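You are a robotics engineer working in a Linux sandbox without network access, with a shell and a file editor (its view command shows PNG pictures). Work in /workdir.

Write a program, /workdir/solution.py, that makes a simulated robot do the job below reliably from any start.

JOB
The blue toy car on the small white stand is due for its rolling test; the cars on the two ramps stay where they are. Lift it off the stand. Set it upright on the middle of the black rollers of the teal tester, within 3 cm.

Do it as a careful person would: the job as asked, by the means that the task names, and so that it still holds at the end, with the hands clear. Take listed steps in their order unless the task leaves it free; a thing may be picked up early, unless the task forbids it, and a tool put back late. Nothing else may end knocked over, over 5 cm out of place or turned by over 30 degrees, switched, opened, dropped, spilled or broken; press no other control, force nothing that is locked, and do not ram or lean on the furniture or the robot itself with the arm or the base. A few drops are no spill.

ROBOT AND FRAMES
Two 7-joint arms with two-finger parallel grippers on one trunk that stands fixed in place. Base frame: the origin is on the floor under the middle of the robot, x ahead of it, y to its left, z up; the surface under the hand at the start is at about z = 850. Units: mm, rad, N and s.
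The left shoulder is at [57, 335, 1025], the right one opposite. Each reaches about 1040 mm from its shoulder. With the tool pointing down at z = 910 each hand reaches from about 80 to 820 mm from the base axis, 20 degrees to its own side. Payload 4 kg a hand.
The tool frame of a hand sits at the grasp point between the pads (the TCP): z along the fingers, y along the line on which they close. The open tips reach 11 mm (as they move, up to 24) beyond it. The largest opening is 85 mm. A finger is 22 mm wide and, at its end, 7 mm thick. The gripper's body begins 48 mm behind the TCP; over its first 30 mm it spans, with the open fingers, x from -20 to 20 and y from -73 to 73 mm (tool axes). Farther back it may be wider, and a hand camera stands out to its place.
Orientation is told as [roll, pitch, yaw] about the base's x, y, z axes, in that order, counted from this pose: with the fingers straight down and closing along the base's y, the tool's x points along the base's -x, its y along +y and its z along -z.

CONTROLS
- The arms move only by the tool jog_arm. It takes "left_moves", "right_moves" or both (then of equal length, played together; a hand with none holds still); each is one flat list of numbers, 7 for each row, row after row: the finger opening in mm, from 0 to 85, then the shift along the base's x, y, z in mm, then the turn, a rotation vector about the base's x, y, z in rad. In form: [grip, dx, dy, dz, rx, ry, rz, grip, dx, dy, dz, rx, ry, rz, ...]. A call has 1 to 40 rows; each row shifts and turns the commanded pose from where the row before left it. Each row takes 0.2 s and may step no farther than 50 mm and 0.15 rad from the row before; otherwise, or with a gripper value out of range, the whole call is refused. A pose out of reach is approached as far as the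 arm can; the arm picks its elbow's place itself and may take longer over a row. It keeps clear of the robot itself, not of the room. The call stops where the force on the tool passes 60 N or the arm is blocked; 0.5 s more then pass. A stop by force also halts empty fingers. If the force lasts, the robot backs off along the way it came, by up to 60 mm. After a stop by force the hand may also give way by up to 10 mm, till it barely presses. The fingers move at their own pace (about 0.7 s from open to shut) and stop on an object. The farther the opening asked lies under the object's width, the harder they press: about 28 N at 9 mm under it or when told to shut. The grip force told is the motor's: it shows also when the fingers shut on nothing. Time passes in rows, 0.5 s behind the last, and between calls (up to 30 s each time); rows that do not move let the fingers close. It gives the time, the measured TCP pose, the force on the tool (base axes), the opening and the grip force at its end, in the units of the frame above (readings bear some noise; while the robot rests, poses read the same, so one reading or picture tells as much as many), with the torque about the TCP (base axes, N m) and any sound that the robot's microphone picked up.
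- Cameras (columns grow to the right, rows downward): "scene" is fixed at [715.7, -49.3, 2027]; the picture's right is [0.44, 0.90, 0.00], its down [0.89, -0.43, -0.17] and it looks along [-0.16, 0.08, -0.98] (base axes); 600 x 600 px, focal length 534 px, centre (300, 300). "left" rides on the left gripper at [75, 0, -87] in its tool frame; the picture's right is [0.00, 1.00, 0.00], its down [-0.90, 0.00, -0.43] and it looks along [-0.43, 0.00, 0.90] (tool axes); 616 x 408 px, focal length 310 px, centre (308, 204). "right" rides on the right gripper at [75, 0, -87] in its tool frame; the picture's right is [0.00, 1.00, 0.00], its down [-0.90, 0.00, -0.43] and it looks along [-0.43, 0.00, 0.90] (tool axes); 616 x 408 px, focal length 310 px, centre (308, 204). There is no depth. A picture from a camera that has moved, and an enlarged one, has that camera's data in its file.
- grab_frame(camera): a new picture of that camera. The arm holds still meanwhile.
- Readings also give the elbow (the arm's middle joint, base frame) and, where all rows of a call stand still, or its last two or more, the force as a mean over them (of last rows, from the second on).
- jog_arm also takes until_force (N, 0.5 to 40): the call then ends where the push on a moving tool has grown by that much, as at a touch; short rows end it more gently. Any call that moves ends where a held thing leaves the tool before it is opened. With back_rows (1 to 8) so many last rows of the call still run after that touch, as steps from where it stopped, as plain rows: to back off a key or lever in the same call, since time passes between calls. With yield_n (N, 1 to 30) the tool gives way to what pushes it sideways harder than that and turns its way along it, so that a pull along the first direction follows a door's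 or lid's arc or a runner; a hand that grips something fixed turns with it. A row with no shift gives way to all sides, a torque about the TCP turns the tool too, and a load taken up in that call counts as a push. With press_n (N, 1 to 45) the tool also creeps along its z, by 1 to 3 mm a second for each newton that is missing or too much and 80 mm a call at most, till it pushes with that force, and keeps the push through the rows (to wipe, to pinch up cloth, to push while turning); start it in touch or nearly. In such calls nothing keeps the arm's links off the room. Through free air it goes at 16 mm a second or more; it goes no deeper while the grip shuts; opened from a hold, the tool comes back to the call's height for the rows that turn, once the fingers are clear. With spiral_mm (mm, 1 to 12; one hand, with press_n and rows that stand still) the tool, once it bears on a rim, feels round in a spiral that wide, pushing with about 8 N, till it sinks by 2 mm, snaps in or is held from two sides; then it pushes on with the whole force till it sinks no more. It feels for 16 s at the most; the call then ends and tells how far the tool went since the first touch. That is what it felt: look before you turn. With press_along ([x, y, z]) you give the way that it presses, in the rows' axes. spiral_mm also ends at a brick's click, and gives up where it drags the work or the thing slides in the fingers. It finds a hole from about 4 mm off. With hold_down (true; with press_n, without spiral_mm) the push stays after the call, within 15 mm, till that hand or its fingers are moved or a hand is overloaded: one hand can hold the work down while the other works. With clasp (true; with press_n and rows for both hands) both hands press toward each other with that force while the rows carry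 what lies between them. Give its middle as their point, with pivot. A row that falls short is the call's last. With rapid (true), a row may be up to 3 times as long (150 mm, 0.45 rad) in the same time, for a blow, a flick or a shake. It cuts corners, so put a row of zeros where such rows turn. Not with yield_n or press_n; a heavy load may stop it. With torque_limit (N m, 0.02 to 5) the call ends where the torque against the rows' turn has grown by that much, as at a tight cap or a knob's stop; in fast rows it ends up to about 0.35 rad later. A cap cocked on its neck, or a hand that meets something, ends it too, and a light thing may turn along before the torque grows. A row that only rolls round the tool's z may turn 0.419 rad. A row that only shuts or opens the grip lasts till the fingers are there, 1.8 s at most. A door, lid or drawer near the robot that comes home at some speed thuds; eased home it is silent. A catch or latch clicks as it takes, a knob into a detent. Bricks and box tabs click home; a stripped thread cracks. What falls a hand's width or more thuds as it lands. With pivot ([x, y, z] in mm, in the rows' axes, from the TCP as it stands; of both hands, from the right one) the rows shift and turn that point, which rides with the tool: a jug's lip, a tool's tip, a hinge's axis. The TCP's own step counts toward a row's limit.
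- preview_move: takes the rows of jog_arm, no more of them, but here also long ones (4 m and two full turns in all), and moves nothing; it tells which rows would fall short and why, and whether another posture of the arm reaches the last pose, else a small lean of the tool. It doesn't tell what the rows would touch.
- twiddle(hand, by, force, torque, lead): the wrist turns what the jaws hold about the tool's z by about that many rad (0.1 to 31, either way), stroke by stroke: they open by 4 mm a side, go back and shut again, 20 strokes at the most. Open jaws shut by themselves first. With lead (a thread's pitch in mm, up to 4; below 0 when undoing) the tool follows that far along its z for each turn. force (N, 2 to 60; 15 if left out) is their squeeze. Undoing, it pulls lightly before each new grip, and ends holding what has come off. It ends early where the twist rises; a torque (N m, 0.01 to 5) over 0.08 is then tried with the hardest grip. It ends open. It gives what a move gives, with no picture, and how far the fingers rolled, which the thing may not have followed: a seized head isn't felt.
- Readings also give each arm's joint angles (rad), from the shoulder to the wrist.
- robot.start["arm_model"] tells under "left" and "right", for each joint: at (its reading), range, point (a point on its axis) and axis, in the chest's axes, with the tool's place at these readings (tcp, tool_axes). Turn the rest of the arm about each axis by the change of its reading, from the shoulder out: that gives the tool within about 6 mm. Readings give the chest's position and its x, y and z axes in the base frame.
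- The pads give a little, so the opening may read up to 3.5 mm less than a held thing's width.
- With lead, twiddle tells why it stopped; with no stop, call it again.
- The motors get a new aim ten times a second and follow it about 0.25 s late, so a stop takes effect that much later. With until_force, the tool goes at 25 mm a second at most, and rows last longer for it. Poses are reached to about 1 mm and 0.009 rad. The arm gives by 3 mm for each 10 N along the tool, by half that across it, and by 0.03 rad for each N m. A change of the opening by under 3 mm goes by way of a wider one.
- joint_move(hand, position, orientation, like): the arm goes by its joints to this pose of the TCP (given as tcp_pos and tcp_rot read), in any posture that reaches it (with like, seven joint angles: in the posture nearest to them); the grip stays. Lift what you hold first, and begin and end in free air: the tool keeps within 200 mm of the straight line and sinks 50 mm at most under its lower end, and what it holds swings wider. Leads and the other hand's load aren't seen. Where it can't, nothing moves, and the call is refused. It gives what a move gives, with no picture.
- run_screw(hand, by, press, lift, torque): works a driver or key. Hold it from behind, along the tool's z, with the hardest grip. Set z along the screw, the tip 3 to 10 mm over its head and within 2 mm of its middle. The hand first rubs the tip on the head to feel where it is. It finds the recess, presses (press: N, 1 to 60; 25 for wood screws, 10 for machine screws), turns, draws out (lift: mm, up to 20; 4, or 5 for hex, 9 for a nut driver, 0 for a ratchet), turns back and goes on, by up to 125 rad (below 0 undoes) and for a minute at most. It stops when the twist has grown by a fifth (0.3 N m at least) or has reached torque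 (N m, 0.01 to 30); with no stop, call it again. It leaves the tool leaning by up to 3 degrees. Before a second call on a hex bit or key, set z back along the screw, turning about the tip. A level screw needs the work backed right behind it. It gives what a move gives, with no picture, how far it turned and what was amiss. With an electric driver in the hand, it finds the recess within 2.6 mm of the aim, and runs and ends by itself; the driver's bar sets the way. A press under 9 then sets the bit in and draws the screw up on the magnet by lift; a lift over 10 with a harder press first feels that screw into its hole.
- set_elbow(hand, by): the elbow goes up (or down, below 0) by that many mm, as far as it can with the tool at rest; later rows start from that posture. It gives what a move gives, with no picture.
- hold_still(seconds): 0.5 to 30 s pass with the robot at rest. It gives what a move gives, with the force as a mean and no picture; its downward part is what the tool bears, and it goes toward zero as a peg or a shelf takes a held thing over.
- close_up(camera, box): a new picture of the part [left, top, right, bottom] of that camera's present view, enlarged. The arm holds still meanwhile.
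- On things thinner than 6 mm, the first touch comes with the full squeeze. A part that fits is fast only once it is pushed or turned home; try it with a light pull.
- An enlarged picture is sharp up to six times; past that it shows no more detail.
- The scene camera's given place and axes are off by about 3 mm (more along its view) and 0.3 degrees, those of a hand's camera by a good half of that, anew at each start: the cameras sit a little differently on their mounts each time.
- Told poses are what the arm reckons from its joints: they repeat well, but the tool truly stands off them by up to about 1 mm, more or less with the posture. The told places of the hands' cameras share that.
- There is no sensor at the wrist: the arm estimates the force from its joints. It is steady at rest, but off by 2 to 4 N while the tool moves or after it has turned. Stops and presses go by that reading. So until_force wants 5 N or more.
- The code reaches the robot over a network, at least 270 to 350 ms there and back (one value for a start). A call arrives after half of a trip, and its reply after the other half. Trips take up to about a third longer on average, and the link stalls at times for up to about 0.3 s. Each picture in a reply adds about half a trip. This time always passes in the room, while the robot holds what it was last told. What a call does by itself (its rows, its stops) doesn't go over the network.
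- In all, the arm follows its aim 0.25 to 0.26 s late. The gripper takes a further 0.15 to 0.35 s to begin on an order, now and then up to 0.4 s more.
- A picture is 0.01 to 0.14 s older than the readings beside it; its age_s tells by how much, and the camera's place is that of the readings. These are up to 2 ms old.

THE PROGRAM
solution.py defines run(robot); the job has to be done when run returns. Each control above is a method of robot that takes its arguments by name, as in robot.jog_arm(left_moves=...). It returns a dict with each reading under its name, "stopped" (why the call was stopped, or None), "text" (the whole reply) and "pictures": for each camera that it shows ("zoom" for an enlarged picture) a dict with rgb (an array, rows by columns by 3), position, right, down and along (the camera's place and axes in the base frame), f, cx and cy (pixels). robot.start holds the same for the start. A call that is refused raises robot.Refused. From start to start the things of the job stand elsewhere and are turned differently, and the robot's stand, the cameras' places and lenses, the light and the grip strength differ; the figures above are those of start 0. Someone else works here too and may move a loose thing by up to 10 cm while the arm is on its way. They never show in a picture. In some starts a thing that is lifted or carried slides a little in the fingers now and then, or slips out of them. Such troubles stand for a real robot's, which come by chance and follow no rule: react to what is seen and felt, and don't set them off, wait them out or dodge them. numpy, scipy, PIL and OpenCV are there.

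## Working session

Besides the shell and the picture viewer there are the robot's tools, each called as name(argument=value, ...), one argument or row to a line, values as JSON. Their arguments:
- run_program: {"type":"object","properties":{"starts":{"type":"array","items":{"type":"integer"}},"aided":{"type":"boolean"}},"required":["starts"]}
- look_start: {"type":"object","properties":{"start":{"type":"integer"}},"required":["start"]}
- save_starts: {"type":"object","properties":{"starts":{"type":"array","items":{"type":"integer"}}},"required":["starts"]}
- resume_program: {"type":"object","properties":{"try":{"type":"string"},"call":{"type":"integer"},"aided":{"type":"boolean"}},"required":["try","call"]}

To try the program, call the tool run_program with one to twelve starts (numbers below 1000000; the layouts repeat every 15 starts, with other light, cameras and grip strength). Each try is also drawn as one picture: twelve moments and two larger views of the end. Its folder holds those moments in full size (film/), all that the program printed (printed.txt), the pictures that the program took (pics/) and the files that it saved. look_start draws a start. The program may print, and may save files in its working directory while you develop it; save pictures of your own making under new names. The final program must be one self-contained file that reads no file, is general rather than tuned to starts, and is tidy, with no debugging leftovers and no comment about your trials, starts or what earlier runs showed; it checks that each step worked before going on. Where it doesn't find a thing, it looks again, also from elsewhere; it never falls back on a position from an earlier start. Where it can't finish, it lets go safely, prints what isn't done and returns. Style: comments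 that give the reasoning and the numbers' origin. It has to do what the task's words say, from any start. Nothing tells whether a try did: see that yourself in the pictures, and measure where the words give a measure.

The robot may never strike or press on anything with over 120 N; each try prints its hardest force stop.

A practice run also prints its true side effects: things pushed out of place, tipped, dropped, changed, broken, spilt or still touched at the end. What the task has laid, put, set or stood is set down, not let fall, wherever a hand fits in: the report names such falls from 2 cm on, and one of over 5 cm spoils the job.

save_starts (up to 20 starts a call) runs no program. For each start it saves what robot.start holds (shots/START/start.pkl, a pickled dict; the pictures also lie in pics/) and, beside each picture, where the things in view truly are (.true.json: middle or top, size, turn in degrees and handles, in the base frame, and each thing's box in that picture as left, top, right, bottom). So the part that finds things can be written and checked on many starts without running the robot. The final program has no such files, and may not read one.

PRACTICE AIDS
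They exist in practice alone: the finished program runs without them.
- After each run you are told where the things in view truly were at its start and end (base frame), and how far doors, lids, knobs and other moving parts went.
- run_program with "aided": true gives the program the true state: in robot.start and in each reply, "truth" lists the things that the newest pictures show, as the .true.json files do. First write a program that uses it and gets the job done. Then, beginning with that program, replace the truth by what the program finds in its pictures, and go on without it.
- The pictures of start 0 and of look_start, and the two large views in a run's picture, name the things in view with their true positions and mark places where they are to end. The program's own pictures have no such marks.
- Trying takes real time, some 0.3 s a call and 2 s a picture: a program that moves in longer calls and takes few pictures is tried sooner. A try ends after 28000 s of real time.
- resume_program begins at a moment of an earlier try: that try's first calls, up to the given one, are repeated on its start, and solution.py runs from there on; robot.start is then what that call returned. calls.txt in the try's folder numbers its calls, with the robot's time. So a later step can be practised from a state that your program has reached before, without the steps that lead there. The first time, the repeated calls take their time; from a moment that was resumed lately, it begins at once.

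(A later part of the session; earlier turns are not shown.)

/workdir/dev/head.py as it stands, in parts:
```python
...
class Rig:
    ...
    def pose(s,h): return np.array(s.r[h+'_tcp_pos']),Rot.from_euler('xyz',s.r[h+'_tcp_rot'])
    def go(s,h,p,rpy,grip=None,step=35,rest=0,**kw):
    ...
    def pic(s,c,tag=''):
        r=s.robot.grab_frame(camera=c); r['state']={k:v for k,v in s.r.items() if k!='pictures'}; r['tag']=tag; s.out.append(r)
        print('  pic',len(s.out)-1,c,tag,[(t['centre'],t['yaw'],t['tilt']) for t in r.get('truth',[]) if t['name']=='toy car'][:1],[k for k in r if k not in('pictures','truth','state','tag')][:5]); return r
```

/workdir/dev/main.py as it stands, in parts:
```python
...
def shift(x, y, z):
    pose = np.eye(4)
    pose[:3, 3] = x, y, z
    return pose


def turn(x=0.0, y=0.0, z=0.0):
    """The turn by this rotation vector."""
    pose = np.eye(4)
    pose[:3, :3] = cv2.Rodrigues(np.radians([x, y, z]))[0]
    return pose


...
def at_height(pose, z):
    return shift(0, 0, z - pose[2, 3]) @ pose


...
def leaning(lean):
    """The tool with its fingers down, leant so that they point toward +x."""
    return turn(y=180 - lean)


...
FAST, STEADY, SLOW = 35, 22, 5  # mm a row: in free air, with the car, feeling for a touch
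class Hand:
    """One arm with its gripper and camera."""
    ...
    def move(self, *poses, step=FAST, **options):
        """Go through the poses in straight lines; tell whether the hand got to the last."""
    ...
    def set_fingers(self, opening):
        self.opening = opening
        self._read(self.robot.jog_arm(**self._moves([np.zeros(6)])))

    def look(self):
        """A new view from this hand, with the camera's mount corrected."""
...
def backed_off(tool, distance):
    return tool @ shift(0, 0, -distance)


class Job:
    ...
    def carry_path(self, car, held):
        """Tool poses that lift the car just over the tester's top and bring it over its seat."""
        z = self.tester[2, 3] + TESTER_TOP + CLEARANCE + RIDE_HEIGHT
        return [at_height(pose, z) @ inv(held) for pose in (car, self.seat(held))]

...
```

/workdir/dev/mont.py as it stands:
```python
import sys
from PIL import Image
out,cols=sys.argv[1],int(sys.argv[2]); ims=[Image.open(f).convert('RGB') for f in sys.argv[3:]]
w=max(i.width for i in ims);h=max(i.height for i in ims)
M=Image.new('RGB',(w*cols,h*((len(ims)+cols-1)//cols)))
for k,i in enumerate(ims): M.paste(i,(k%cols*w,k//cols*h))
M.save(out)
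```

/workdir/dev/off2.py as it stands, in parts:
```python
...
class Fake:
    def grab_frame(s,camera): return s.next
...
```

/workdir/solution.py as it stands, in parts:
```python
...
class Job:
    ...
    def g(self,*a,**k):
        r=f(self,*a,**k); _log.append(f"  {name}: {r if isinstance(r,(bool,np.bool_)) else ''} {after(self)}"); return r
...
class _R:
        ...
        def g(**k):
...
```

View /workdir/runs/006_start31/film.png

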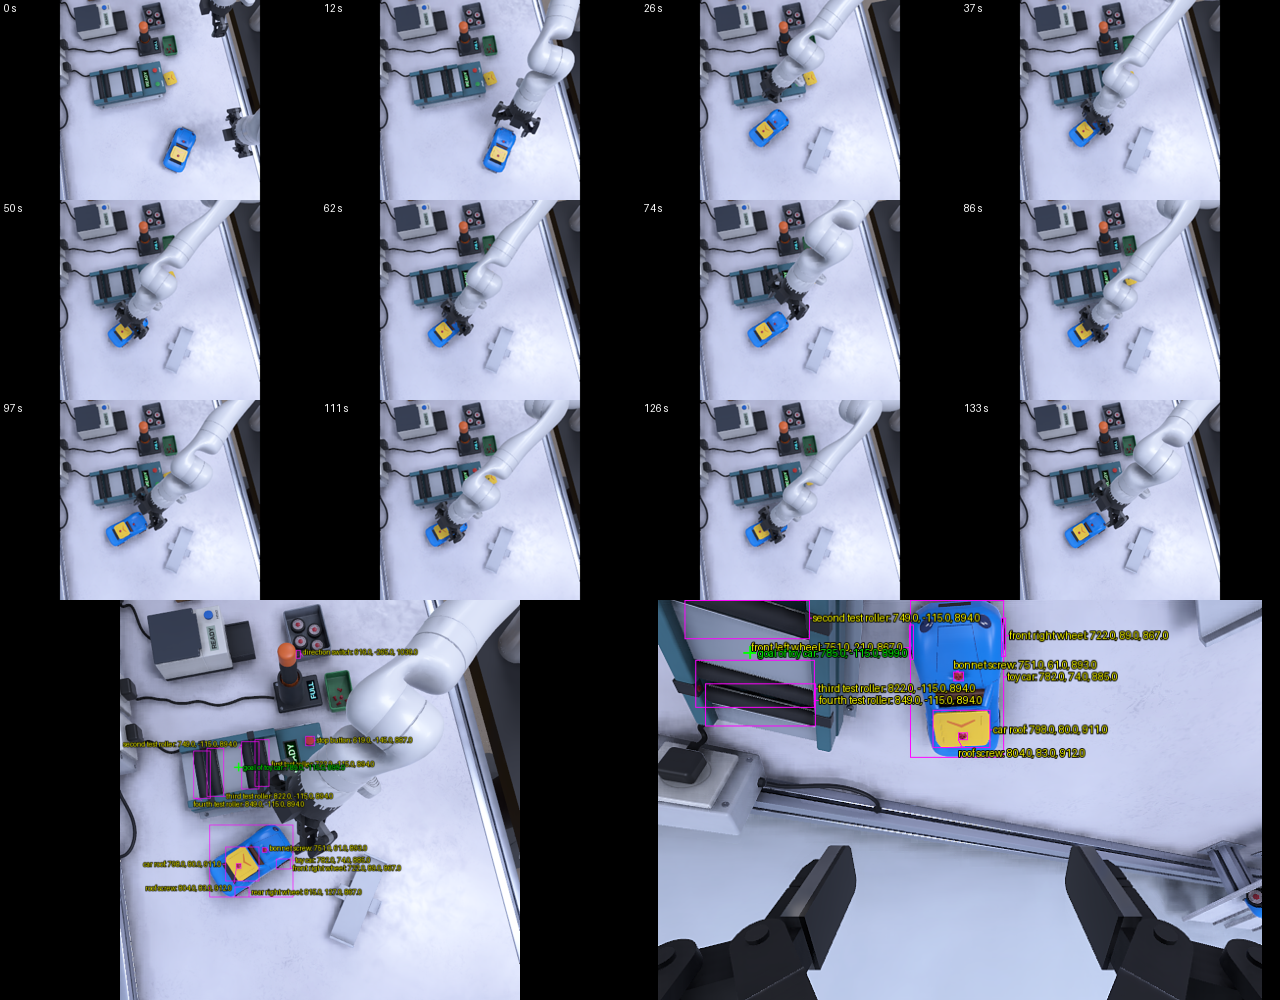

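```bash
cd /workdir && cat dev/head.py; sed -n 1,45p runs/006_start31/calls.txt | cut -c1-150; for s in 30 32 33 34 35 36 37; do echo $s; grep -E "w(79|8[01])\.|held" runs/006_start$s/trace.txt | cut -c1-150; done
```

```text
import numpy as np, pickle
from scipy.spatial.transform import Rotation as Rot
class Rig:
    def __init__(s,robot):
        s.robot=robot; s.r=robot.start; s.out=[]; s.cmd={h:s.pose(h) for h in('left','right')}; s.g={'left':85,'right':85}
    def pose(s,h): return np.array(s.r[h+'_tcp_pos']),Rot.from_euler('xyz',s.r[h+'_tcp_rot'])
    def go(s,h,p,rpy,grip=None,step=35,rest=0,**kw):
        if grip is not None: s.g[h]=grip
        p0,r0=s.cmd[h]; r1=Rot.from_euler('xyz',rpy); d=np.array(p)-p0; w=(r1*r0.inv()).as_rotvec()
        n=int(max(np.linalg.norm(d)/step,np.linalg.norm(w)/0.12))+1
        r=s.robot.jog_arm(**{h+'_moves':[float(v) for v in [s.g[h],*(d/n),*(w/n)]*n+[s.g[h],0,0,0,0,0,0]*rest]},**kw)
        s.r=r; s.cmd[h]=(np.array(p,float),r1)
        if r['stopped'] or np.linalg.norm(s.pose(h)[0]-p)>4: s.cmd[h]=s.pose(h)
        extra=[l for l in r['text'].split('\n') if not l.startswith(('left_','right_','chest','time_s'))]
        print(r['time_s'],h,np.round(p,1),np.round(rpy,3),'->',r[h+'_tcp_pos'],r[h+'_tcp_rot'],r['stopped'],'F',r[h+'_contact_force'],r[h+'_ft_torque'],'w',r[h+'_grip_width'],r[h+'_grip_force'],r[h+'_joint angles'],extra)
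        return r
    def pic(s,c,tag=''):
        r=s.robot.grab_frame(camera=c); r['state']={k:v for k,v in s.r.items() if k!='pictures'}; r['tag']=tag; s.out.append(r)
        print('  pic',len(s.out)-1,c,tag,[(t['centre'],t['yaw'],t['tilt']) for t in r.get('truth',[]) if t['name']=='toy car'][:1],[k for k in r if k not in('pictures','truth','state','tag')][:5]); return r
1 3.3 s jog_arm
2 3.6 s preview_move
3 6.7 s jog_arm
4 7.0 s grab_frame
5 7.7 s preview_move
6 8.0 s preview_move
7 11.9 s jog_arm
8 12.2 s grab_frame
9 14.5 s jog_arm
10 14.8 s grab_frame
11 18.2 s jog_arm
12 20.1 s jog_arm
13 21.7 s jog_arm
14 22.0 s grab_frame
15 26.1 s jog_arm
16 27.9 s jog_arm
17 30.3 s jog_arm
18 30.6 s grab_frame
19 31.2 s preview_move
20 31.5 s preview_move
21 33.9 s jog_arm
22 34.1 s grab_frame
23 36.6 s jog_arm
24 36.9 s grab_frame
25 39.1 s jog_arm
26 39.4 s grab_frame
27 40.7 s jog_arm
28 41.0 s grab_frame
29 44.6 s jog_arm
30 46.5 s jog_arm
31 48.7 s jog_arm
32 50.5 s jog_arm
33 52.9 s jog_arm
34 53.2 s grab_frame
35 53.8 s preview_move
36 54.1 s preview_move
37 56.2 s jog_arm
38 56.5 s grab_frame
39 59.6 s jog_arm
40 59.9 s grab_frame
41 61.2 s jog_arm
42 61.5 s grab_frame
43 65.0 s jog_arm
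44 66.9 s jog_arm
45 69.1 s jog_arm
30
16 20.1 r [636.9, 92.0, 907.1] [-0.007, -0.524, 0.969] F[-0.2, -0.5, -0.1] w81.3 g41.4 q[0.1, 1.0, -1.1, 1.3, 1.0, 0.8, 2.9] 
17 21.5 r [636.7, 92.0, 960.0] [-0.007, -0.524, 0.967] F[0.4, -0.7, -3.6] w81.3 g40.8 q[0.1, 1.0, -1.2, 1.2, 1.0, 0.9, 3.0] 
  locate_held_car: True [635.6, 91.9, 966.7] h55.2 t1.3 held [-3.7  0.2 -6.1]
19 26.4 r [838.9, -217.6, 957.9] [-0.002, -0.501, 0.005] F[0.8, 0.3, -2.6] w81.3 g40.8 q[-0.1, 1.0, -0.9, 0.8, 1.0, 1.1, 2.6] 
  locate_held_car: True [837.5, -218.4, 965.6] h0.5 t2.9 held [-3.  -0.5 -7. ]
21 29.7 r [839.4, -215.4, 929.5] [-0.004, -0.455, 0.0] F[-0.7, 0.0, 2.0] w81.3 g41.3 q[-0.1, 1.1, -0.9, 0.8, 1.0, 1.1, 2.6] ["stopped in row 9 (right 
32
14 20.7 r [587.2, 143.2, 908.2] [0.0, -0.522, 0.962] F[-1.5, -0.5, -1.2] w81.5 g38.9 q[0.2, 0.9, -0.9, 1.3, 0.9, 0.7, 2.8] 
15 22.1 r [587.4, 142.8, 961.3] [0.0, -0.52, 0.962] F[-0.1, 0.1, -3.0] w81.5 g39.1 q[0.2, 0.9, -0.9, 1.2, 0.8, 0.8, 2.9] 
  locate_held_car: True [586.0, 142.8, 969.0] h55.4 t1.8 held [-3.   0.3 -7. ]
17 26.9 r [787.0, -166.2, 960.2] [0.009, -0.489, -0.011] F[0.5, 0.7, -2.5] w80.9 g37.3 q[0.0, 0.9, -0.6, 1.0, 0.8, 1.0, 2.5] 
  locate_held_car: True [788.5, -166.0, 960.0] h-0.0 t0.5 held [-1.   0.2  0.5]
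19 30.1 r [786.5, -165.9, 933.3] [0.003, -0.502, -0.009] F[0.3, 0.4, 0.9] w80.9 g36.8 q[0.0, 0.9, -0.6, 1.1, 0.8, 0.9, 2.4] ["stopped in row 8 (right 
33
13 19.1 r [637.1, 142.4, 909.2] [-0.005, -0.524, 0.956] F[-0.1, 0.7, 0.3] w81.3 g32.6 q[0.2, 1.0, -1.0, 1.1, 0.9, 0.8, 2.9] 
14 20.6 r [637.1, 142.5, 963.7] [-0.005, -0.522, 0.956] F[-1.5, 0.2, -3.6] w81.3 g32.7 q[0.2, 1.0, -1.0, 1.1, 0.9, 1.0, 3.0] 
  locate_held_car: True [636.7, 142.4, 969.7] h54.7 t0.3 held [-3.   0.  -5.2]
16 25.7 r [838.1, -165.3, 963.3] [0.002, -0.525, -0.002] F[-0.9, -0.4, -1.4] w80.6 g28.8 q[0.0, 1.0, -0.7, 0.8, 0.9, 1.0, 2.5] 
  locate_held_car: True [841.1, -164.7, 959.3] h0.2 t1.9 held [-1.1  0.1  5.5]
18 28.9 r [834.1, -165.1, 938.7] [-0.009, -0.489, 0.003] F[-1.6, -0.2, 2.8] w80.6 g29.7 q[0.0, 1.0, -0.7, 0.8, 0.9, 1.1, 2.5] ["stopped in row 7 (righ
34
11 16.6 r [636.0, 191.3, 909.3] [-0.002, -0.522, 0.954] F[1.4, -1.4, 0.7] w81.3 g41.9 q[0.4, 1.1, -0.9, 1.0, 0.8, 0.9, 3.0] 
12 18.2 r [636.2, 191.9, 964.2] [-0.002, -0.52, 0.954] F[0.7, -1.1, -0.8] w81.3 g41.6 q[0.4, 1.0, -0.9, 0.9, 0.8, 1.0, 3.0] 
  locate_held_car: True [636.9, 193.0, 968.3] h55.1 t0.9 held [-2.9  0.3 -3.1]
14 23.2 r [834.5, -116.3, 966.5] [0.003, -0.534, -0.007] F[1.4, 1.3, -2.4] w81.3 g41.1 q[0.2, 1.0, -0.6, 0.7, 0.8, 1.1, 2.5] 
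  locate_held_car: True [835.6, -116.1, 970.1] h-0.1 t0.3 held [-2.5 -0.1 -3.4]
16 27.2 r [836.3, -115.4, 930.0] [0.002, -0.527, -0.009] F[-2.4, 1.0, 0.5] w81.3 g41.6 q[0.1, 1.0, -0.6, 0.8, 0.8, 1.0, 2.5] ["stopped in row 10 (righ
35
20 25.1 r [586.8, 143.5, 908.7] [0.009, -0.518, 0.958] F[0.6, 1.1, 0.2] w81.3 g41.7 q[0.2, 1.0, -1.0, 1.3, 1.0, 0.8, 2.8] 
21 26.5 r [587.1, 143.0, 962.9] [0.007, -0.516, 0.96] F[-1.0, 0.7, -1.8] w81.3 g41.0 q[0.2, 0.9, -1.1, 1.2, 0.9, 0.9, 2.9] 
  locate_held_car: True [586.9, 141.9, 969.4] h55.5 t1.7 held [-2.9  0.1 -6.6]
23 31.4 r [787.5, -163.9, 961.0] [0.005, -0.485, -0.01] F[0.1, 0.6, -2.9] w81.3 g41.1 q[-0.0, 0.9, -0.8, 1.0, 0.9, 1.0, 2.4] 
  locate_held_car: True [786.4, -164.7, 967.9] h-0.2 t0.8 held [-2.  -0.1 -7.2]
25 34.8 r [789.3, -164.7, 929.7] [0.009, -0.482, -0.012] F[-1.3, -2.5, 0.4] w81.3 g41.1 q[-0.0, 1.0, -0.8, 1.1, 0.9, 1.0, 2.4] ["stopped in row 9 (rig
36
11 16.9 r [587.8, 142.7, 908.7] [-0.001, -0.524, 0.957] F[0.6, -0.9, 0.4] w81.3 g29.8 q[0.2, 0.9, -0.9, 1.3, 0.9, 0.7, 2.8] 
12 18.3 r [588.5, 142.6, 964.2] [-0.001, -0.524, 0.957] F[0.1, -1.3, -2.2] w81.3 g29.7 q[0.2, 0.9, -1.0, 1.2, 0.8, 0.8, 2.9] 
  locate_held_car: True [587.2, 142.6, 969.9] h54.8 t1.6 held [-2.5  0.1 -6.3]
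14 23.0 r [789.0, -164.8, 963.4] [0.002, -0.497, -0.011] F[-0.9, 0.4, -2.1] w81.3 g29.7 q[0.0, 0.9, -0.6, 1.0, 0.8, 1.0, 2.5] 
  locate_held_car: True [787.0, -164.6, 970.2] h-0.5 t0.6 held [-1.7 -0.3 -6.8]
16 26.7 r [789.5, -164.9, 930.1] [-0.004, -0.492, 0.0] F[0.9, -0.5, -0.4] w81.6 g29.9 q[0.0, 0.9, -0.6, 1.1, 0.8, 0.9, 2.4] ["stopped in row 10 (right
37
18 24.8 r [636.3, 192.4, 909.1] [0.003, -0.525, 0.965] F[1.3, 0.0, 0.1] w81.1 g22.5 q[0.4, 1.1, -0.9, 1.0, 0.8, 0.8, 3.0] 
19 26.4 r [636.5, 193.0, 963.9] [0.003, -0.525, 0.965] F[1.8, 0.5, -1.7] w81.1 g23.2 q[0.4, 1.0, -0.9, 0.9, 0.8, 1.0, 3.1] 
  locate_held_car: True [637.3, 193.0, 970.2] h55.5 t1.9 held [-3.6  0.3 -5.4]
21 31.4 r [837.4, -115.1, 962.4] [-0.003, -0.494, 0.005] F[3.9, 0.5, -1.6] w81.1 g22.2 q[0.2, 1.1, -0.6, 0.6, 0.8, 1.1, 2.6] 
  locate_held_car: True [838.1, -114.7, 969.4] h0.5 t0.4 held [-3.1  0.5 -6. ]
23 35.0 r [837.5, -114.6, 930.2] [0.007, -0.487, -0.009] F[0.7, -0.4, 0.7] w81.1 g23.0 q[0.2, 1.1, -0.6, 0.7, 0.8, 1.1, 2.5] ["stopped in row 10 (righ
```

```bash
cd /workdir && cp dev/main.py dev/main_v1.py && cat dev/head.py > solution.py && cat >> solution.py <<'EOF'
def run(robot):
    s=Rig(robot); s.g['right']=0
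    p,r=s.pose('right'); rpy=r.as_euler('xyz')
    s.pic('right')
    for dz in (10,20,35,50,65,80,100,120):
        o=s.go('right',p+[0,0,dz],rpy,step=8)
        s.pic('right',str(dz))
        if o['right_grip_width']<50: break
EOF
```

```text
(no output)
```

resume_program(
  try="006_start31",
  call=30,
  aided=true,
)

```text
start 31: the program ran to its end; ended at 63 s after 17 calls; force stops 0; side effects: car/roof is still touched; picture: runs/007_start31/film.png
truly, at the start (base frame, mm): toy car middle [587.0, 192.0, 915.0], turned -35.0 degrees; tester rollers top [785.0, -115.0, 899.0], turned -90.0 degrees; bonnet screw middle [568.0, 165.0, 923.0], turned -35.0 degrees; front right wheel middle [529.0, 173.0, 897.0], turned to 0.0 degrees (shut 0.0, open 360.0); car roof middle [597.0, 206.0, 941.0], turned -35.0 degrees; direction switch middle [616.0, -265.0, 1039.0], slid to -5.0 (shut -5.0, open 5.0); roof screw middle [601.0, 212.0, 942.0], turned -35.0 degrees; front left wheel middle [589.0, 131.0, 897.0], turned to 0.0 degrees (shut 0.0, open 360.0); rear right wheel middle [586.0, 255.0, 897.0], turned to 0.0 degrees (shut 0.0, open 360.0); cordless screwdriver middle [635.0, -265.0, 975.0], turned -90.0 degrees; rear left wheel middle [646.0, 213.0, 897.0], turned to 0.0 degrees (shut 0.0, open 360.0); spare screw middle [520.0, -226.0, 858.0], turned 10.0 degrees; spare screw middle [530.0, -238.0, 859.0], turned -55.0 degrees; spare screw middle [539.0, -225.0, 858.0], turned -70.0 degrees; parts tray middle [532.0, -250.0, 862.0], turned -92.0 degrees; spare screw middle [530.0, -256.0, 858.0], turned -130.0 degrees
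truly, at the end (base frame, mm): toy car middle [766.0, 67.0, 952.0], turned -62.0 degrees; tester rollers top [785.0, -115.0, 899.0], turned -90.0 degrees; car roof middle [781.0, 75.0, 979.0], turned -62.0 degrees; roof screw middle [787.0, 78.0, 980.0], turned -62.0 degrees; bonnet screw middle [737.0, 51.0, 961.0], turned -62.0 degrees; rear right wheel middle [793.0, 123.0, 935.0], turned to -306.8 degrees (shut 0.0, open 360.0); front left wheel middle [740.0, 11.0, 934.0], turned to -1.6 degrees (shut 0.0, open 360.0); front right wheel middle [705.0, 76.0, 935.0], turned to -182.4 degrees (shut 0.0, open 360.0); second test roller middle [749.0, -115.0, 894.0], turned to 0.0 degrees (shut 0.0, open 360.0); first test roller middle [722.0, -115.0, 894.0], turned to 0.0 degrees (shut 0.0, open 360.0); third test roller middle [822.0, -115.0, 894.0], turned to 0.0 degrees (shut 0.0, open 360.0); fourth test roller middle [849.0, -115.0, 894.0], turned to 0.0 degrees (shut 0.0, open 360.0); start button middle [619.0, -85.0, 887.0], slid to -0.0 (shut 0.0, open 3.0); stop button middle [619.0, -145.0, 887.0], slid to -0.0 (shut 0.0, open 3.0); car roof middle [560.0, -107.0, 853.0], turned -80.0 degrees; supply lead middle [1019.0, -61.0, 872.0]
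truly, parts that move: front right wheel turns from 0 (shut) to 360 (open) degrees: 0 at the start, -239.6 to 0 on the way, -182.4 at the end; direction switch slides from -5 (shut) to 5 (open) mm: -5 at the start, -5 to -5 on the way, -5 at the end; front left wheel turns from 0 (shut) to 360 (open) degrees: 0 at the start, -92.1 to 0 on the way, -1.6 at the end; rear right wheel turns from 0 (shut) to 360 (open) degrees: 0 at the start, -319.8 to 0 on the way, -306.8 at the end; rear left wheel turns from 0 (shut) to 360 (open) degrees: 0 at the start, -289.2 to 0 on the way, -283.3 at the end; stop button slides from 0 (shut) to 3 (open) mm: -0 at the start, -0 to -0 on the way, -0 at the end; start button slides from 0 (shut) to 3 (open) mm: -0 at the start, -0 to -0 on the way, -0 at the end; first test roller turns from 0 (shut) to 360 (open) degrees: 0 at the start, 0 to 0 on the way, 0 at the end
ight [766.5  69.3 898.6] [-0.    -0.525  0.515] -> [767.8, 68.7, 899.7] [0.001, -0.525, 0.515] None F [1.0, 0.1, -3.6] [0.05, 0.05, -0.16] w 81.5 35.4 [0.297, 1.084, -0.663, 0.824, 0.756, 0.873, 2.808] ["right joints allow a turn about the tool's z of: [6.283, -0.349]"]
  pic 2 right 20 [([767.0, 66.0, 894.0], -57.0, 0)] ['stopped', 'text', 'taken']
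52.6 right [766.5  69.3 913.6] [-0.    -0.525  0.515] -> [767.1, 68.7, 914.3] [0.0, -0.527, 0.518] None F [1.6, 0.7, -3.7] [-0.07, 0.04, -0.18] w 70.7 0.4 [0.298, 1.07, -0.672, 0.806, 0.747, 0.901, 2.822] ["right joints allow a turn about the tool's z of: [6.283, -0.349]"]
  pic 3 right 35 [([767.0, 65.0, 885.0], -65.0, 0)] ['stopped', 'text', 'taken']
54.4 right [766.5  69.3 928.6] [-0.    -0.525  0.515] -> [767.0, 69.3, 929.8] [0.005, -0.525, 0.518] None F [0.3, 0.2, -2.0] [0.13, -0.09, -0.11] w 56.7 22.9 [0.3, 1.061, -0.684, 0.777, 0.733, 0.935, 2.845] ["right joints allow a turn about the tool's z of: [6.283, -0.175]"]
  pic 4 right 50 [([765.0, 68.0, 885.0], -62.0, 0)] ['stopped', 'text', 'taken']
56.0 right [766.5  69.3 943.6] [-0.    -0.525  0.515] -> [767.0, 69.3, 943.7] [0.005, -0.524, 0.518] None F [-0.6, -0.4, -3.6] [0.2, -0.19, -0.1] w 56.7 35.9 [0.305, 1.052, -0.689, 0.747, 0.724, 0.97, 2.861] ["right joints allow a turn about the tool's z of: [6.283, -0.175]"]
  pic 5 right 65 [([765.0, 67.0, 899.0], -62.0, 0)] ['stopped', 'text', 'taken']
58.4 right [766.5  69.3 958.6] [-0.    -0.525  0.515] -> [767.1, 69.0, 957.6] [0.005, -0.525, 0.518] None F [0.2, -0.1, -2.7] [0.01, 0.04, -0.08] w 56.7 35.7 [0.309, 1.044, -0.696, 0.719, 0.717, 1.002, 2.875] ["right joints allow a turn about the tool's z of: [6.283, -0.175]"]
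  pic 6 right 80 [([765.0, 67.0, 912.0], -62.0, 0)] ['stopped', 'text', 'taken']
60.3 right [766.5  69.3 978.6] [-0.    -0.525  0.515] -> [767.0, 69.7, 978.2] [0.005, -0.524, 0.518] None F [1.8, 0.0, -3.0] [0.09, 0.19, -0.04] w 56.7 35.8 [0.321, 1.035, -0.703, 0.665, 0.705, 1.056, 2.899] ["right joints allow a turn about the tool's z of: [6.283, -0.175]"]
  pic 7 right 100 [([765.0, 67.0, 933.0], -62.0, 0)] ['stopped', 'text', 'taken']
62.2 right [766.5  69.3 998.6] [-0.    -0.525  0.515] -> [767.2, 68.4, 998.2] [0.005, -0.526, 0.52] None F [-0.3, 0.1, -3.8] [0.12, -0.07, -0.17] w 56.7 36.0 [0.332, 1.026, -0.709, 0.613, 0.695, 1.107, 2.923] ["right joints allow a turn about the tool's z of: [6.283, -0.175]"]
  pic 8 right 120 [([766.0, 67.0, 952.0], -62.0, 0)] ['stopped', 'text', 'taken']
```

```bash
cd /workdir && head -5 runs/007_start31/printed.txt | cut -c1-250; ls runs/007_start31/pics/*.png | tail -9; python3 dev/mont.py /tmp/m.png 3 $(ls runs/007_start31/pics/*right.png | tail -9 | head -6)
```

```text
  pic 0 right  [([766.0, 68.0, 885.0], -60.0, 0)] ['stopped', 'text', 'taken']
48.3 right [766.5  69.3 888.6] [-0.    -0.525  0.515] -> [767.5, 69.3, 890.0] [0.0, -0.527, 0.517] None F [-0.9, 0.7, -0.4] [0.05, -0.18, -0.22] w 81.5 15.0 [0.297, 1.093, -0.656, 0.841, 0.763, 0.848, 2.794] ["right joints allow a turn about the tool
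  pic 1 right 10 [([767.0, 67.0, 885.0], -57.0, 0)] ['stopped', 'text', 'taken']
50.7 right [766.5  69.3 898.6] [-0.    -0.525  0.515] -> [767.8, 68.7, 899.7] [0.001, -0.525, 0.515] None F [1.0, 0.1, -3.6] [0.05, 0.05, -0.16] w 81.5 35.4 [0.297, 1.084, -0.663, 0.824, 0.756, 0.873, 2.808] ["right joints allow a turn about the tool
  pic 2 right 20 [([767.0, 66.0, 894.0], -57.0, 0)] ['stopped', 'text', 'taken']
runs/007_start31/pics/039_right.png
runs/007_start31/pics/041_right.png
runs/007_start31/pics/044_right.png
runs/007_start31/pics/046_right.png
runs/007_start31/pics/048_right.png
runs/007_start31/pics/051_right.png
runs/007_start31/pics/053_right.png
runs/007_start31/pics/055_right.png
runs/007_start31/pics/058_right.png
```

View /tmp/m.png

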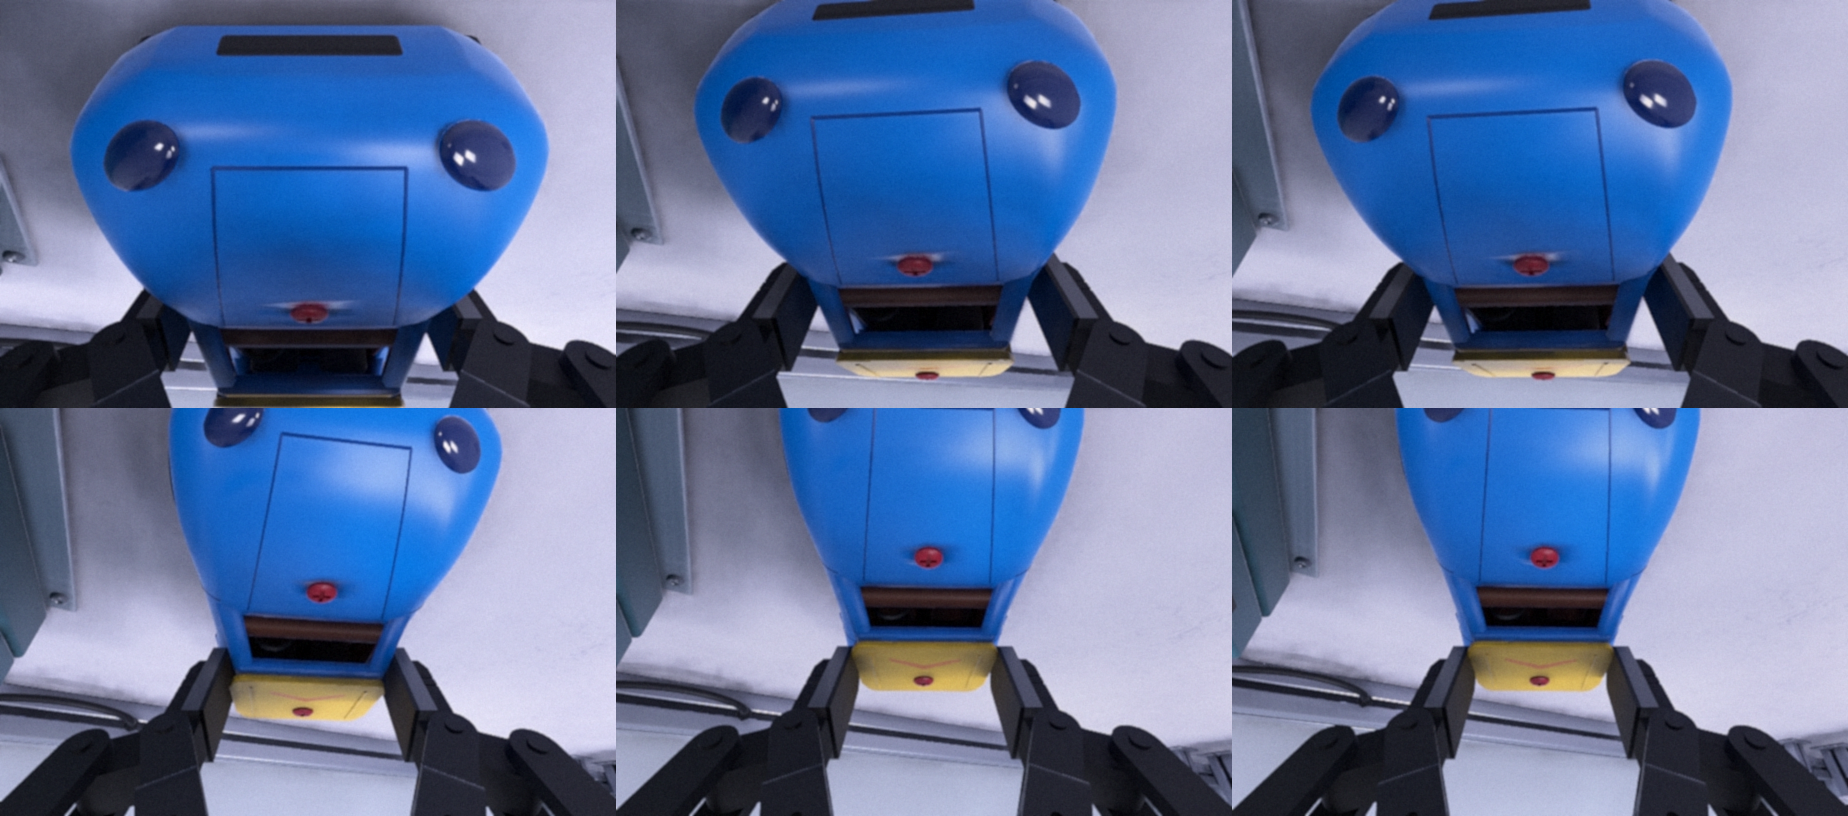

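```bash
cd /workdir && cat > dev/stage.py <<'EOF'

# ---- development: first put the car somewhere else, as a fall would
STAGE=(-19,183,30)   # in the tester's frame: x, y, heading
_carry=Job.carry
def _staged(self):
    if getattr(self,'_staged',False): return _carry(self)
    self._staged=True
    h=self.hand; up=self.carry_path(self.car,self.held)[0]
    spot=at_height(self.tester@shift(STAGE[0],STAGE[1],0)@turn(z=STAGE[2]),884)@inv(self.held)
    h.move(up,at_height(spot,up[2,3]),shift(0,0,15)@spot,step=STEADY)
    h.move(shift(0,0,-2)@spot,step=SLOW,until_force=6)
    self.car=h.pose@self.held
    return False
Job.carry=_staged
EOF
cat dev/main.py dev/stage.py dev/trace.py > solution.py
```

```text
(no output)
```

run_program(
  starts=[36,34],
  aided=true,
)

```text
start 36: the program ran to its end; ended at 51 s after 32 calls; force stops 0; side effects: none; picture: runs/008_start36/film.png
truly, at the start (base frame, mm): toy car middle [587.0, 142.0, 915.0], turned -35.0 degrees; tester rollers top [785.0, -165.0, 899.0], turned -90.0 degrees; car roof middle [432.0, 711.0, 933.0], turned -90.0 degrees; roof screw middle [438.0, 711.0, 935.0], turned -90.0 degrees; bonnet screw middle [385.0, 712.0, 907.0], turned -90.0 degrees; front left wheel middle [373.0, 675.0, 878.0], turned to 0.1 degrees (shut 0.0, open 360.0); toy car middle [419.0, 711.0, 904.0], turned -90.0 degrees; rear left wheel middle [472.0, 674.0, 894.0], turned to 0.1 degrees (shut 0.0, open 360.0); front left wheel middle [535.0, 675.0, 905.0], turned to 0.3 degrees (shut 0.0, open 360.0); bonnet screw middle [547.0, 711.0, 933.0], turned -90.0 degrees; direction switch middle [615.0, -315.0, 1039.0], slid to -5.0 (shut -5.0, open 5.0); car roof middle [594.0, 711.0, 959.0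], turned -90.0 degrees; car roof middle [404.0, 849.0, 933.0], turned -91.0 degrees; roof screw middle [410.0, 849.0, 935.0], turned -91.0 degrees; front left wheel middle [345.0, 813.0, 878.0], turned to 0.1 degrees (shut 0.0, open 360.0); roof screw middle [600.0, 711.0, 961.0], turned -90.0 degrees
truly, at the end (base frame, mm): toy car middle [785.0, -166.0, 934.0], turned -90.0 degrees; bonnet screw middle [752.0, -166.0, 942.0], turned -90.0 degrees; car roof middle [803.0, -166.0, 961.0], turned -90.0 degrees; roof screw middle [809.0, -166.0, 961.0], turned -90.0 degrees; front right wheel middle [736.0, -129.0, 916.0], turned to 11.7 degrees (shut 0.0, open 360.0); front left wheel middle [736.0, -202.0, 916.0], turned to 11.9 degrees (shut 0.0, open 360.0); first test roller middle [722.0, -165.0, 894.0], turned to -0.0 degrees (shut 0.0, open 360.0); second test roller middle [749.0, -165.0, 894.0], turned to 0.0 degrees (shut 0.0, open 360.0); cordless screwdriver middle [635.0, -315.0, 975.0], turned -90.0 degrees; start button middle [619.0, -135.0, 887.0], slid to -0.0 (shut 0.0, open 3.0); stop button middle [619.0, -195.0, 887.0], slid to -0.0 (shut 0.0, open 3.0); rear right wheel middle [836.0, -129.0, 916.0], turned to 7.0 degrees (shut 0.0, open 360.0); third test roller middle [822.0, -165.0, 894.0], turned to -0.0 degrees (shut 0.0, open 360.0); fourth test roller middle [849.0, -165.0, 894.0], turned to 0.0 degrees (shut 0.0, open 360.0); car roof middle [432.0, 711.0, 933.0], turned -90.0 degrees; roof screw middle [438.0, 711.0, 935.0], turned -90.0 degrees
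truly, parts that move: front left wheel turns from 0 (shut) to 360 (open) degrees: 0.1 at the start, 0.1 to 0.1 on the way, 0.1 at the end; rear left wheel turns from 0 (shut) to 360 (open) degrees: 0.1 at the start, 0.1 to 0.1 on the way, 0.1 at the end; front left wheel turns from 0 (shut) to 360 (open) degrees: 0.3 at the start, 0.3 to 0.3 on the way, 0.3 at the end; direction switch slides from -5 (shut) to 5 (open) mm: -5 at the start, -5 to -5 on the way, -5 at the end; front left wheel turns from 0 (shut) to 360 (open) degrees: 0.1 at the start, 0.1 to 0.1 on the way, 0.1 at the end; stop button slides from 0 (shut) to 3 (open) mm: -0 at the start, -0 to -0 on the way, -0 at the end; start button slides from 0 (shut) to 3 (open) mm: -0 at the start, -0 to -0 on the way, -0 at the end; first test roller turns from 0 (shut) to 360 (open) degrees: 0 at the start, 0 to 0 on the way, -0 at the end
The car is not on the rollers yet; trying again from where it is now.
Done: the car stands on the rollers, 4 mm from their middle.

start 34: the program ran to its end; ended at 63 s after 38 calls; force stops 0; side effects: none; picture: runs/008_start34/film.png
truly, at the start (base frame, mm): toy car middle [637.0, 192.0, 915.0], turned -35.0 degrees; tester rollers top [835.0, -115.0, 899.0], turned -90.0 degrees; spare screw middle [570.0, -226.0, 858.0], turned 10.0 degrees; spare screw middle [580.0, -238.0, 859.0], turned -55.0 degrees; spare screw middle [589.0, -225.0, 858.0], turned -70.0 degrees; parts tray middle [582.0, -250.0, 862.0], turned -92.0 degrees; spare screw middle [580.0, -256.0, 858.0], turned -130.0 degrees; cordless screwdriver middle [685.0, -265.0, 975.0], turned -90.0 degrees; spare screw middle [594.0, -238.0, 858.0], turned 15.0 degrees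; car roof middle [451.0, 15.0, 853.0], turned -80.0 degrees; stop button middle [669.0, -145.0, 887.0], slid to -0.0 (shut 0.0, open 3.0); start button middle [669.0, -85.0, 887.0], slid to -0.0 (shut 0.0, open 3.0); spare wheel middle [608.0, -365.0, 860.0], turned -82.0 degrees; car roof middle [482.0, 761.0, 933.0], turned -90.0 degrees; bonnet screw middle [435.0, 762.0, 907.0], turned -90.0 degrees; front left wheel middle [423.0, 725.0, 878.0], turned to 0.1 degrees (shut 0.0, open 360.0)
truly, at the end (base frame, mm): toy car middle [835.0, -115.0, 934.0], turned -90.0 degrees; bonnet screw middle [802.0, -114.0, 942.0], turned -90.0 degrees; car roof middle [853.0, -115.0, 961.0], turned -90.0 degrees; roof screw middle [859.0, -115.0, 961.0], turned -90.0 degrees; front left wheel middle [786.0, -151.0, 916.0], turned to 12.0 degrees (shut 0.0, open 360.0); front right wheel middle [786.0, -77.0, 916.0], turned to 4.9 degrees (shut 0.0, open 360.0); first test roller middle [772.0, -115.0, 894.0], turned to -0.0 degrees (shut 0.0, open 360.0); cordless screwdriver middle [685.0, -265.0, 975.0], turned -90.0 degrees; second test roller middle [799.0, -115.0, 894.0], turned to 0.0 degrees (shut 0.0, open 360.0); rear right wheel middle [886.0, -78.0, 916.0], turned to 3.5 degrees (shut 0.0, open 360.0); stop button middle [669.0, -145.0, 887.0], slid to -0.0 (shut 0.0, open 3.0); start button middle [669.0, -85.0, 887.0], slid to -0.0 (shut 0.0, open 3.0); third test roller middle [872.0, -115.0, 894.0], turned to -0.0 degrees (shut 0.0, open 360.0); fourth test roller middle [899.0, -115.0, 894.0], turned to 0.0 degrees (shut 0.0, open 360.0); charging dock cord middle [883.0, -292.0, 855.0]; roller tester cord middle [978.0, -204.0, 858.0]
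truly, parts that move: stop button slides from 0 (shut) to 3 (open) mm: -0 at the start, -0 to -0 on the way, -0 at the end; start button slides from 0 (shut) to 3 (open) mm: -0 at the start, -0 to -0 on the way, -0 at the end; front left wheel turns from 0 (shut) to 360 (open) degrees: 0.1 at the start, 0 to 12 on the way, 12 at the end; first test roller turns from 0 (shut) to 360 (open) degrees: 0 at the start, 0 to 0 on the way, -0 at the end; second test roller turns from 0 (shut) to 360 (open) degrees: 0 at the start, 0 to 0 on the way, 0 at the end; third test roller turns from 0 (shut) to 360 (open) degrees: 0 at the start, 0 to 0 on the way, -0 at the end; fourth test roller turns from 0 (shut) to 360 (open) degrees: 0 at the start, 0 to 0 on the way, 0 at the end; front right wheel turns from 0 (shut) to 360 (open) degrees: 0 at the start, -0.8 to 4.9 on the way, 4.9 at the end
The car is not on the rollers yet; trying again from where it is now.
Done: the car stands on the rollers, 4 mm from their middle.
```

```bash
cd /workdir && cat > solution.py <<'EOF'
import numpy as np
def run(robot):
    def step(dz):
        r=robot.jog_arm(right_moves=[0,0,0,dz,0,0,0])
        p=robot.grab_frame(camera='right')
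        print(r['time_s'],r['right_tcp_pos'],r['right_contact_force'],r['right_grip_width'],r['right_grip_force'],[(t['centre'],t['yaw'],t['tilt']) for t in p['truth'] if t['name']=='toy car'][:1])
    for dz in [0,0]+[2]*12: step(dz)
EOF
```

```text
(no output)
```

resume_program(
  try="006_start31",
  call=30,
  aided=true,
)

```text
start 31: the program ran to its end; ended at 67 s after 28 calls; force stops 0; side effects: car is still touched; picture: runs/009_start31/film.png
truly, at the start (base frame, mm): toy car middle [587.0, 192.0, 915.0], turned -35.0 degrees; tester rollers top [785.0, -115.0, 899.0], turned -90.0 degrees; bonnet screw middle [568.0, 165.0, 923.0], turned -35.0 degrees; front right wheel middle [529.0, 173.0, 897.0], turned to 0.0 degrees (shut 0.0, open 360.0); car roof middle [597.0, 206.0, 941.0], turned -35.0 degrees; direction switch middle [616.0, -265.0, 1039.0], slid to -5.0 (shut -5.0, open 5.0); roof screw middle [601.0, 212.0, 942.0], turned -35.0 degrees; front left wheel middle [589.0, 131.0, 897.0], turned to 0.0 degrees (shut 0.0, open 360.0); rear right wheel middle [586.0, 255.0, 897.0], turned to 0.0 degrees (shut 0.0, open 360.0); cordless screwdriver middle [635.0, -265.0, 975.0], turned -90.0 degrees; rear left wheel middle [646.0, 213.0, 897.0], turned to 0.0 degrees (shut 0.0, open 360.0); spare screw middle [520.0, -226.0, 858.0], turned 10.0 degrees; spare screw middle [530.0, -238.0, 859.0], turned -55.0 degrees; spare screw middle [539.0, -225.0, 858.0], turned -70.0 degrees; parts tray middle [532.0, -250.0, 862.0], turned -92.0 degrees; spare screw middle [530.0, -256.0, 858.0], turned -130.0 degrees
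truly, at the end (base frame, mm): toy car middle [767.0, 68.0, 908.0], turned -60.0 degrees; tester rollers top [785.0, -115.0, 899.0], turned -90.0 degrees; bonnet screw middle [738.0, 51.0, 916.0], turned -60.0 degrees; car roof middle [782.0, 76.0, 934.0], turned -60.0 degrees; roof screw middle [787.0, 80.0, 935.0], turned -60.0 degrees; rear right wheel middle [793.0, 125.0, 890.0], turned to -280.3 degrees (shut 0.0, open 360.0); front right wheel middle [706.0, 75.0, 890.0], turned to -236.3 degrees (shut 0.0, open 360.0); second test roller middle [749.0, -115.0, 894.0], turned to 0.0 degrees (shut 0.0, open 360.0); first test roller middle [722.0, -115.0, 894.0], turned to 0.0 degrees (shut 0.0, open 360.0); third test roller middle [822.0, -115.0, 894.0], turned to 0.0 degrees (shut 0.0, open 360.0); fourth test roller middle [849.0, -115.0, 894.0], turned to 0.0 degrees (shut 0.0, open 360.0); car roof middle [560.0, -107.0, 853.0], turned -80.0 degrees; supply lead middle [1019.0, -61.0, 872.0]; roller tester cord middle [928.0, -204.0, 858.0]; roller tester plug middle [978.0, -222.0, 908.0], turned -90.0 degrees; cordless screwdriver middle [635.0, -265.0, 975.0], turned -90.0 degrees
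truly, parts that move: front right wheel turns from 0 (shut) to 360 (open) degrees: 0 at the start, -239.6 to 0 on the way, -236.3 at the end; direction switch slides from -5 (shut) to 5 (open) mm: -5 at the start, -5 to -5 on the way, -5 at the end; front left wheel turns from 0 (shut) to 360 (open) degrees: 0 at the start, 0 to 0 on the way, 0 at the end; rear right wheel turns from 0 (shut) to 360 (open) degrees: 0 at the start, -280.8 to 0 on the way, -280.3 at the end; rear left wheel turns from 0 (shut) to 360 (open) degrees: 0 at the start, 0 to 0 on the way, 0 at the end; second test roller turns from 0 (shut) to 360 (open) degrees: 0 at the start, 0 to 0 on the way, 0 at the end; first test roller turns from 0 (shut) to 360 (open) degrees: 0 at the start, 0 to 0 on the way, 0 at the end; third test roller turns from 0 (shut) to 360 (open) degrees: 0 at the start, 0 to 0 on the way, 0 at the end
47.5 [766.6, 69.3, 878.6] [-0.4, -0.1, 0.4] 81.5 35.2 [([766.0, 68.0, 885.0], -60.0, 0)]
49.0 [766.5, 69.3, 878.6] [-0.8, -0.5, -0.4] 81.5 35.0 [([766.0, 68.0, 885.0], -60.0, 0)]
50.4 [766.4, 69.1, 878.7] [-0.8, 0.0, -2.4] 81.5 36.0 [([766.0, 68.0, 885.0], -60.0, 0)]
51.9 [766.8, 69.6, 881.9] [-0.8, -0.7, -3.9] 81.5 35.2 [([766.0, 68.0, 888.0], -60.0, 0)]
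53.3 [766.9, 69.6, 884.2] [-0.1, -0.1, -3.7] 81.5 35.5 [([766.0, 68.0, 890.0], -60.0, 0)]
54.8 [766.7, 69.5, 885.5] [-0.5, -0.2, -4.1] 81.5 35.5 [([766.0, 68.0, 892.0], -60.0, 0)]
56.3 [766.9, 69.3, 887.5] [0.0, -0.3, -3.9] 81.5 35.2 [([766.0, 68.0, 893.0], -60.0, 0)]
57.8 [766.9, 69.2, 889.4] [0.5, -0.1, -3.4] 81.5 35.5 [([766.0, 68.0, 896.0], -60.0, 0)]
59.2 [767.1, 68.9, 891.6] [0.6, 0.2, -4.0] 81.5 35.1 [([767.0, 67.0, 898.0], -60.0, 0)]
60.7 [767.2, 68.9, 893.0] [0.7, 0.3, -3.8] 81.5 35.3 [([767.0, 67.0, 900.0], -60.0, 0)]
62.1 [767.3, 69.2, 895.2] [0.4, 0.3, -4.2] 81.5 35.5 [([767.0, 68.0, 901.0], -60.0, 0)]
63.6 [767.4, 69.1, 898.1] [0.9, 0.0, -3.4] 81.5 35.2 [([766.0, 68.0, 904.0], -60.0, 0)]
65.0 [767.0, 69.5, 899.2] [0.3, -0.4, -2.9] 81.5 35.4 [([766.0, 68.0, 905.0], -60.0, 0)]
66.5 [767.1, 69.1, 901.3] [0.8, -0.2, -2.3] 81.5 34.8 [([767.0, 68.0, 908.0], -60.0, 0)]
```

```bash
cd /workdir && sed '/^def run(robot)/,$d' dev/main.py > solution.py && cat >> solution.py <<'EOF'
def run(robot):
    st=robot.jog_arm(right_moves=[85,0,0,0,0,0,0]); p=robot.grab_frame(camera='right'); st['pictures']=p['pictures']
    class R:
        start=st
        def __getattr__(s,n): return getattr(robot,n)
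    h=Hand(R(),'right')
    def truth():
        p=robot.grab_frame(camera='right'); t=[t for t in p['truth'] if t['name']=='toy car' and t['centre'][1]<500][0]
        return shift(*t['centre'])@turn(z=t['yaw']+90),(t['centre'],t['yaw']+90,t['tilt'])
    for dx,dz,lean in ((0,-14,30),(10,-6,30),(0,-6,15),(0,-6,30)):
        car,_=truth(); g=car@shift(dx,0,dz)@leaning(lean)
        h.move(backed_off(g,50)); h.look(); ok=h.move(backed_off(g,50),g,step=SLOW,until_force=8)
        h.set_fingers(0); w=h.width
        h.move(shift(0,0,40)@g,step=STEADY); c,t=truth()
        print(dx,dz,lean,ok,w,'->',h.width,t)
        if h.width>50: h.move(shift(0,0,885-c[2,3])@h.pose,step=SLOW,until_force=6)
        h.set_fingers(85); h.move(backed_off(g,70))
EOF
```

```text
(no output)
```

resume_program(
  try="006_start31",
  call=27,
  aided=true,
)

```text
start 31: the program ran to its end; ended at 98 s after 42 calls; force stops 0; side effects: none; picture: runs/010_start31/film.png
truly, at the start (base frame, mm): toy car middle [587.0, 192.0, 915.0], turned -35.0 degrees; tester rollers top [785.0, -115.0, 899.0], turned -90.0 degrees; bonnet screw middle [568.0, 165.0, 923.0], turned -35.0 degrees; front right wheel middle [529.0, 173.0, 897.0], turned to 0.0 degrees (shut 0.0, open 360.0); car roof middle [597.0, 206.0, 941.0], turned -35.0 degrees; direction switch middle [616.0, -265.0, 1039.0], slid to -5.0 (shut -5.0, open 5.0); roof screw middle [601.0, 212.0, 942.0], turned -35.0 degrees; front left wheel middle [589.0, 131.0, 897.0], turned to 0.0 degrees (shut 0.0, open 360.0); rear right wheel middle [586.0, 255.0, 897.0], turned to 0.0 degrees (shut 0.0, open 360.0); cordless screwdriver middle [635.0, -265.0, 975.0], turned -90.0 degrees; rear left wheel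 middle [646.0, 213.0, 897.0], turned to 0.0 degrees (shut 0.0, open 360.0); spare screw middle [520.0, -226.0, 858.0], turned 10.0 degrees; spare screw middle [530.0, -238.0, 859.0], turned -55.0 degrees; spare screw middle [539.0, -225.0, 858.0], turned -70.0 degrees; parts tray middle [532.0, -250.0, 862.0], turned -92.0 degrees; spare screw middle [530.0, -256.0, 858.0], turned -130.0 degrees
truly, at the end (base frame, mm): toy car middle [771.0, 68.0, 885.0], turned -62.0 degrees; tester rollers top [785.0, -115.0, 899.0], turned -90.0 degrees; bonnet screw middle [742.0, 52.0, 893.0], turned -62.0 degrees; car roof middle [787.0, 76.0, 911.0], turned -62.0 degrees; roof screw middle [793.0, 79.0, 912.0], turned -62.0 degrees; front right wheel middle [711.0, 77.0, 867.0], turned to -196.1 degrees (shut 0.0, open 360.0); front left wheel middle [745.0, 12.0, 867.0], turned to -48.5 degrees (shut 0.0, open 360.0); rear right wheel middle [799.0, 124.0, 867.0], turned to -377.7 degrees (shut 0.0, open 360.0); second test roller middle [749.0, -115.0, 894.0], turned to 0.0 degrees (shut 0.0, open 360.0); first test roller middle [722.0, -115.0, 894.0], turned to 0.0 degrees (shut 0.0, open 360.0); start button middle [619.0, -85.0, 887.0], slid to -0.0 (shut 0.0, open 3.0); third test roller middle [822.0, -115.0, 894.0], turned to 0.0 degrees (shut 0.0, open 360.0); fourth test roller middle [849.0, -115.0, 894.0], turned to 0.0 degrees (shut 0.0, open 360.0); stop button middle [619.0, -145.0, 887.0], slid to -0.0 (shut 0.0, open 3.0); car roof middle [560.0, -107.0, 853.0], turned -80.0 degrees; supply lead middle [1019.0, -61.0, 872.0]
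truly, parts that move: front right wheel turns from 0 (shut) to 360 (open) degrees: 0 at the start, -242 to 0 on the way, -196.1 at the end; direction switch slides from -5 (shut) to 5 (open) mm: -5 at the start, -5 to -5 on the way, -5 at the end; front left wheel turns from 0 (shut) to 360 (open) degrees: 0 at the start, -93.8 to 0 on the way, -48.5 at the end; rear right wheel turns from 0 (shut) to 360 (open) degrees: 0 at the start, -385.2 to 0 on the way, -377.7 at the end; rear left wheel turns from 0 (shut) to 360 (open) degrees: 0 at the start, -358.9 to 0 on the way, -355.4 at the end; stop button slides from 0 (shut) to 3 (open) mm: -0 at the start, -0 to -0 on the way, -0 at the end; start button slides from 0 (shut) to 3 (open) mm: -0 at the start, -0 to -0 on the way, -0 at the end; first test roller turns from 0 (shut) to 360 (open) degrees: 0 at the start, 0 to 0 on the way, 0 at the end
0 -14 30 True 81.2 -> 56.3 ([767.0, 68.0, 885.0], 30.0, 0)
10 -6 30 True 81.9 -> 81.9 ([767.0, 67.0, 924.0], 30.0, 0)
0 -6 15 False 53.9 -> 53.9 ([772.0, 68.0, 885.0], 28.0, 0)
0 -6 30 True 81.2 -> 81.2 ([771.0, 67.0, 923.0], 28.0, 0)
```

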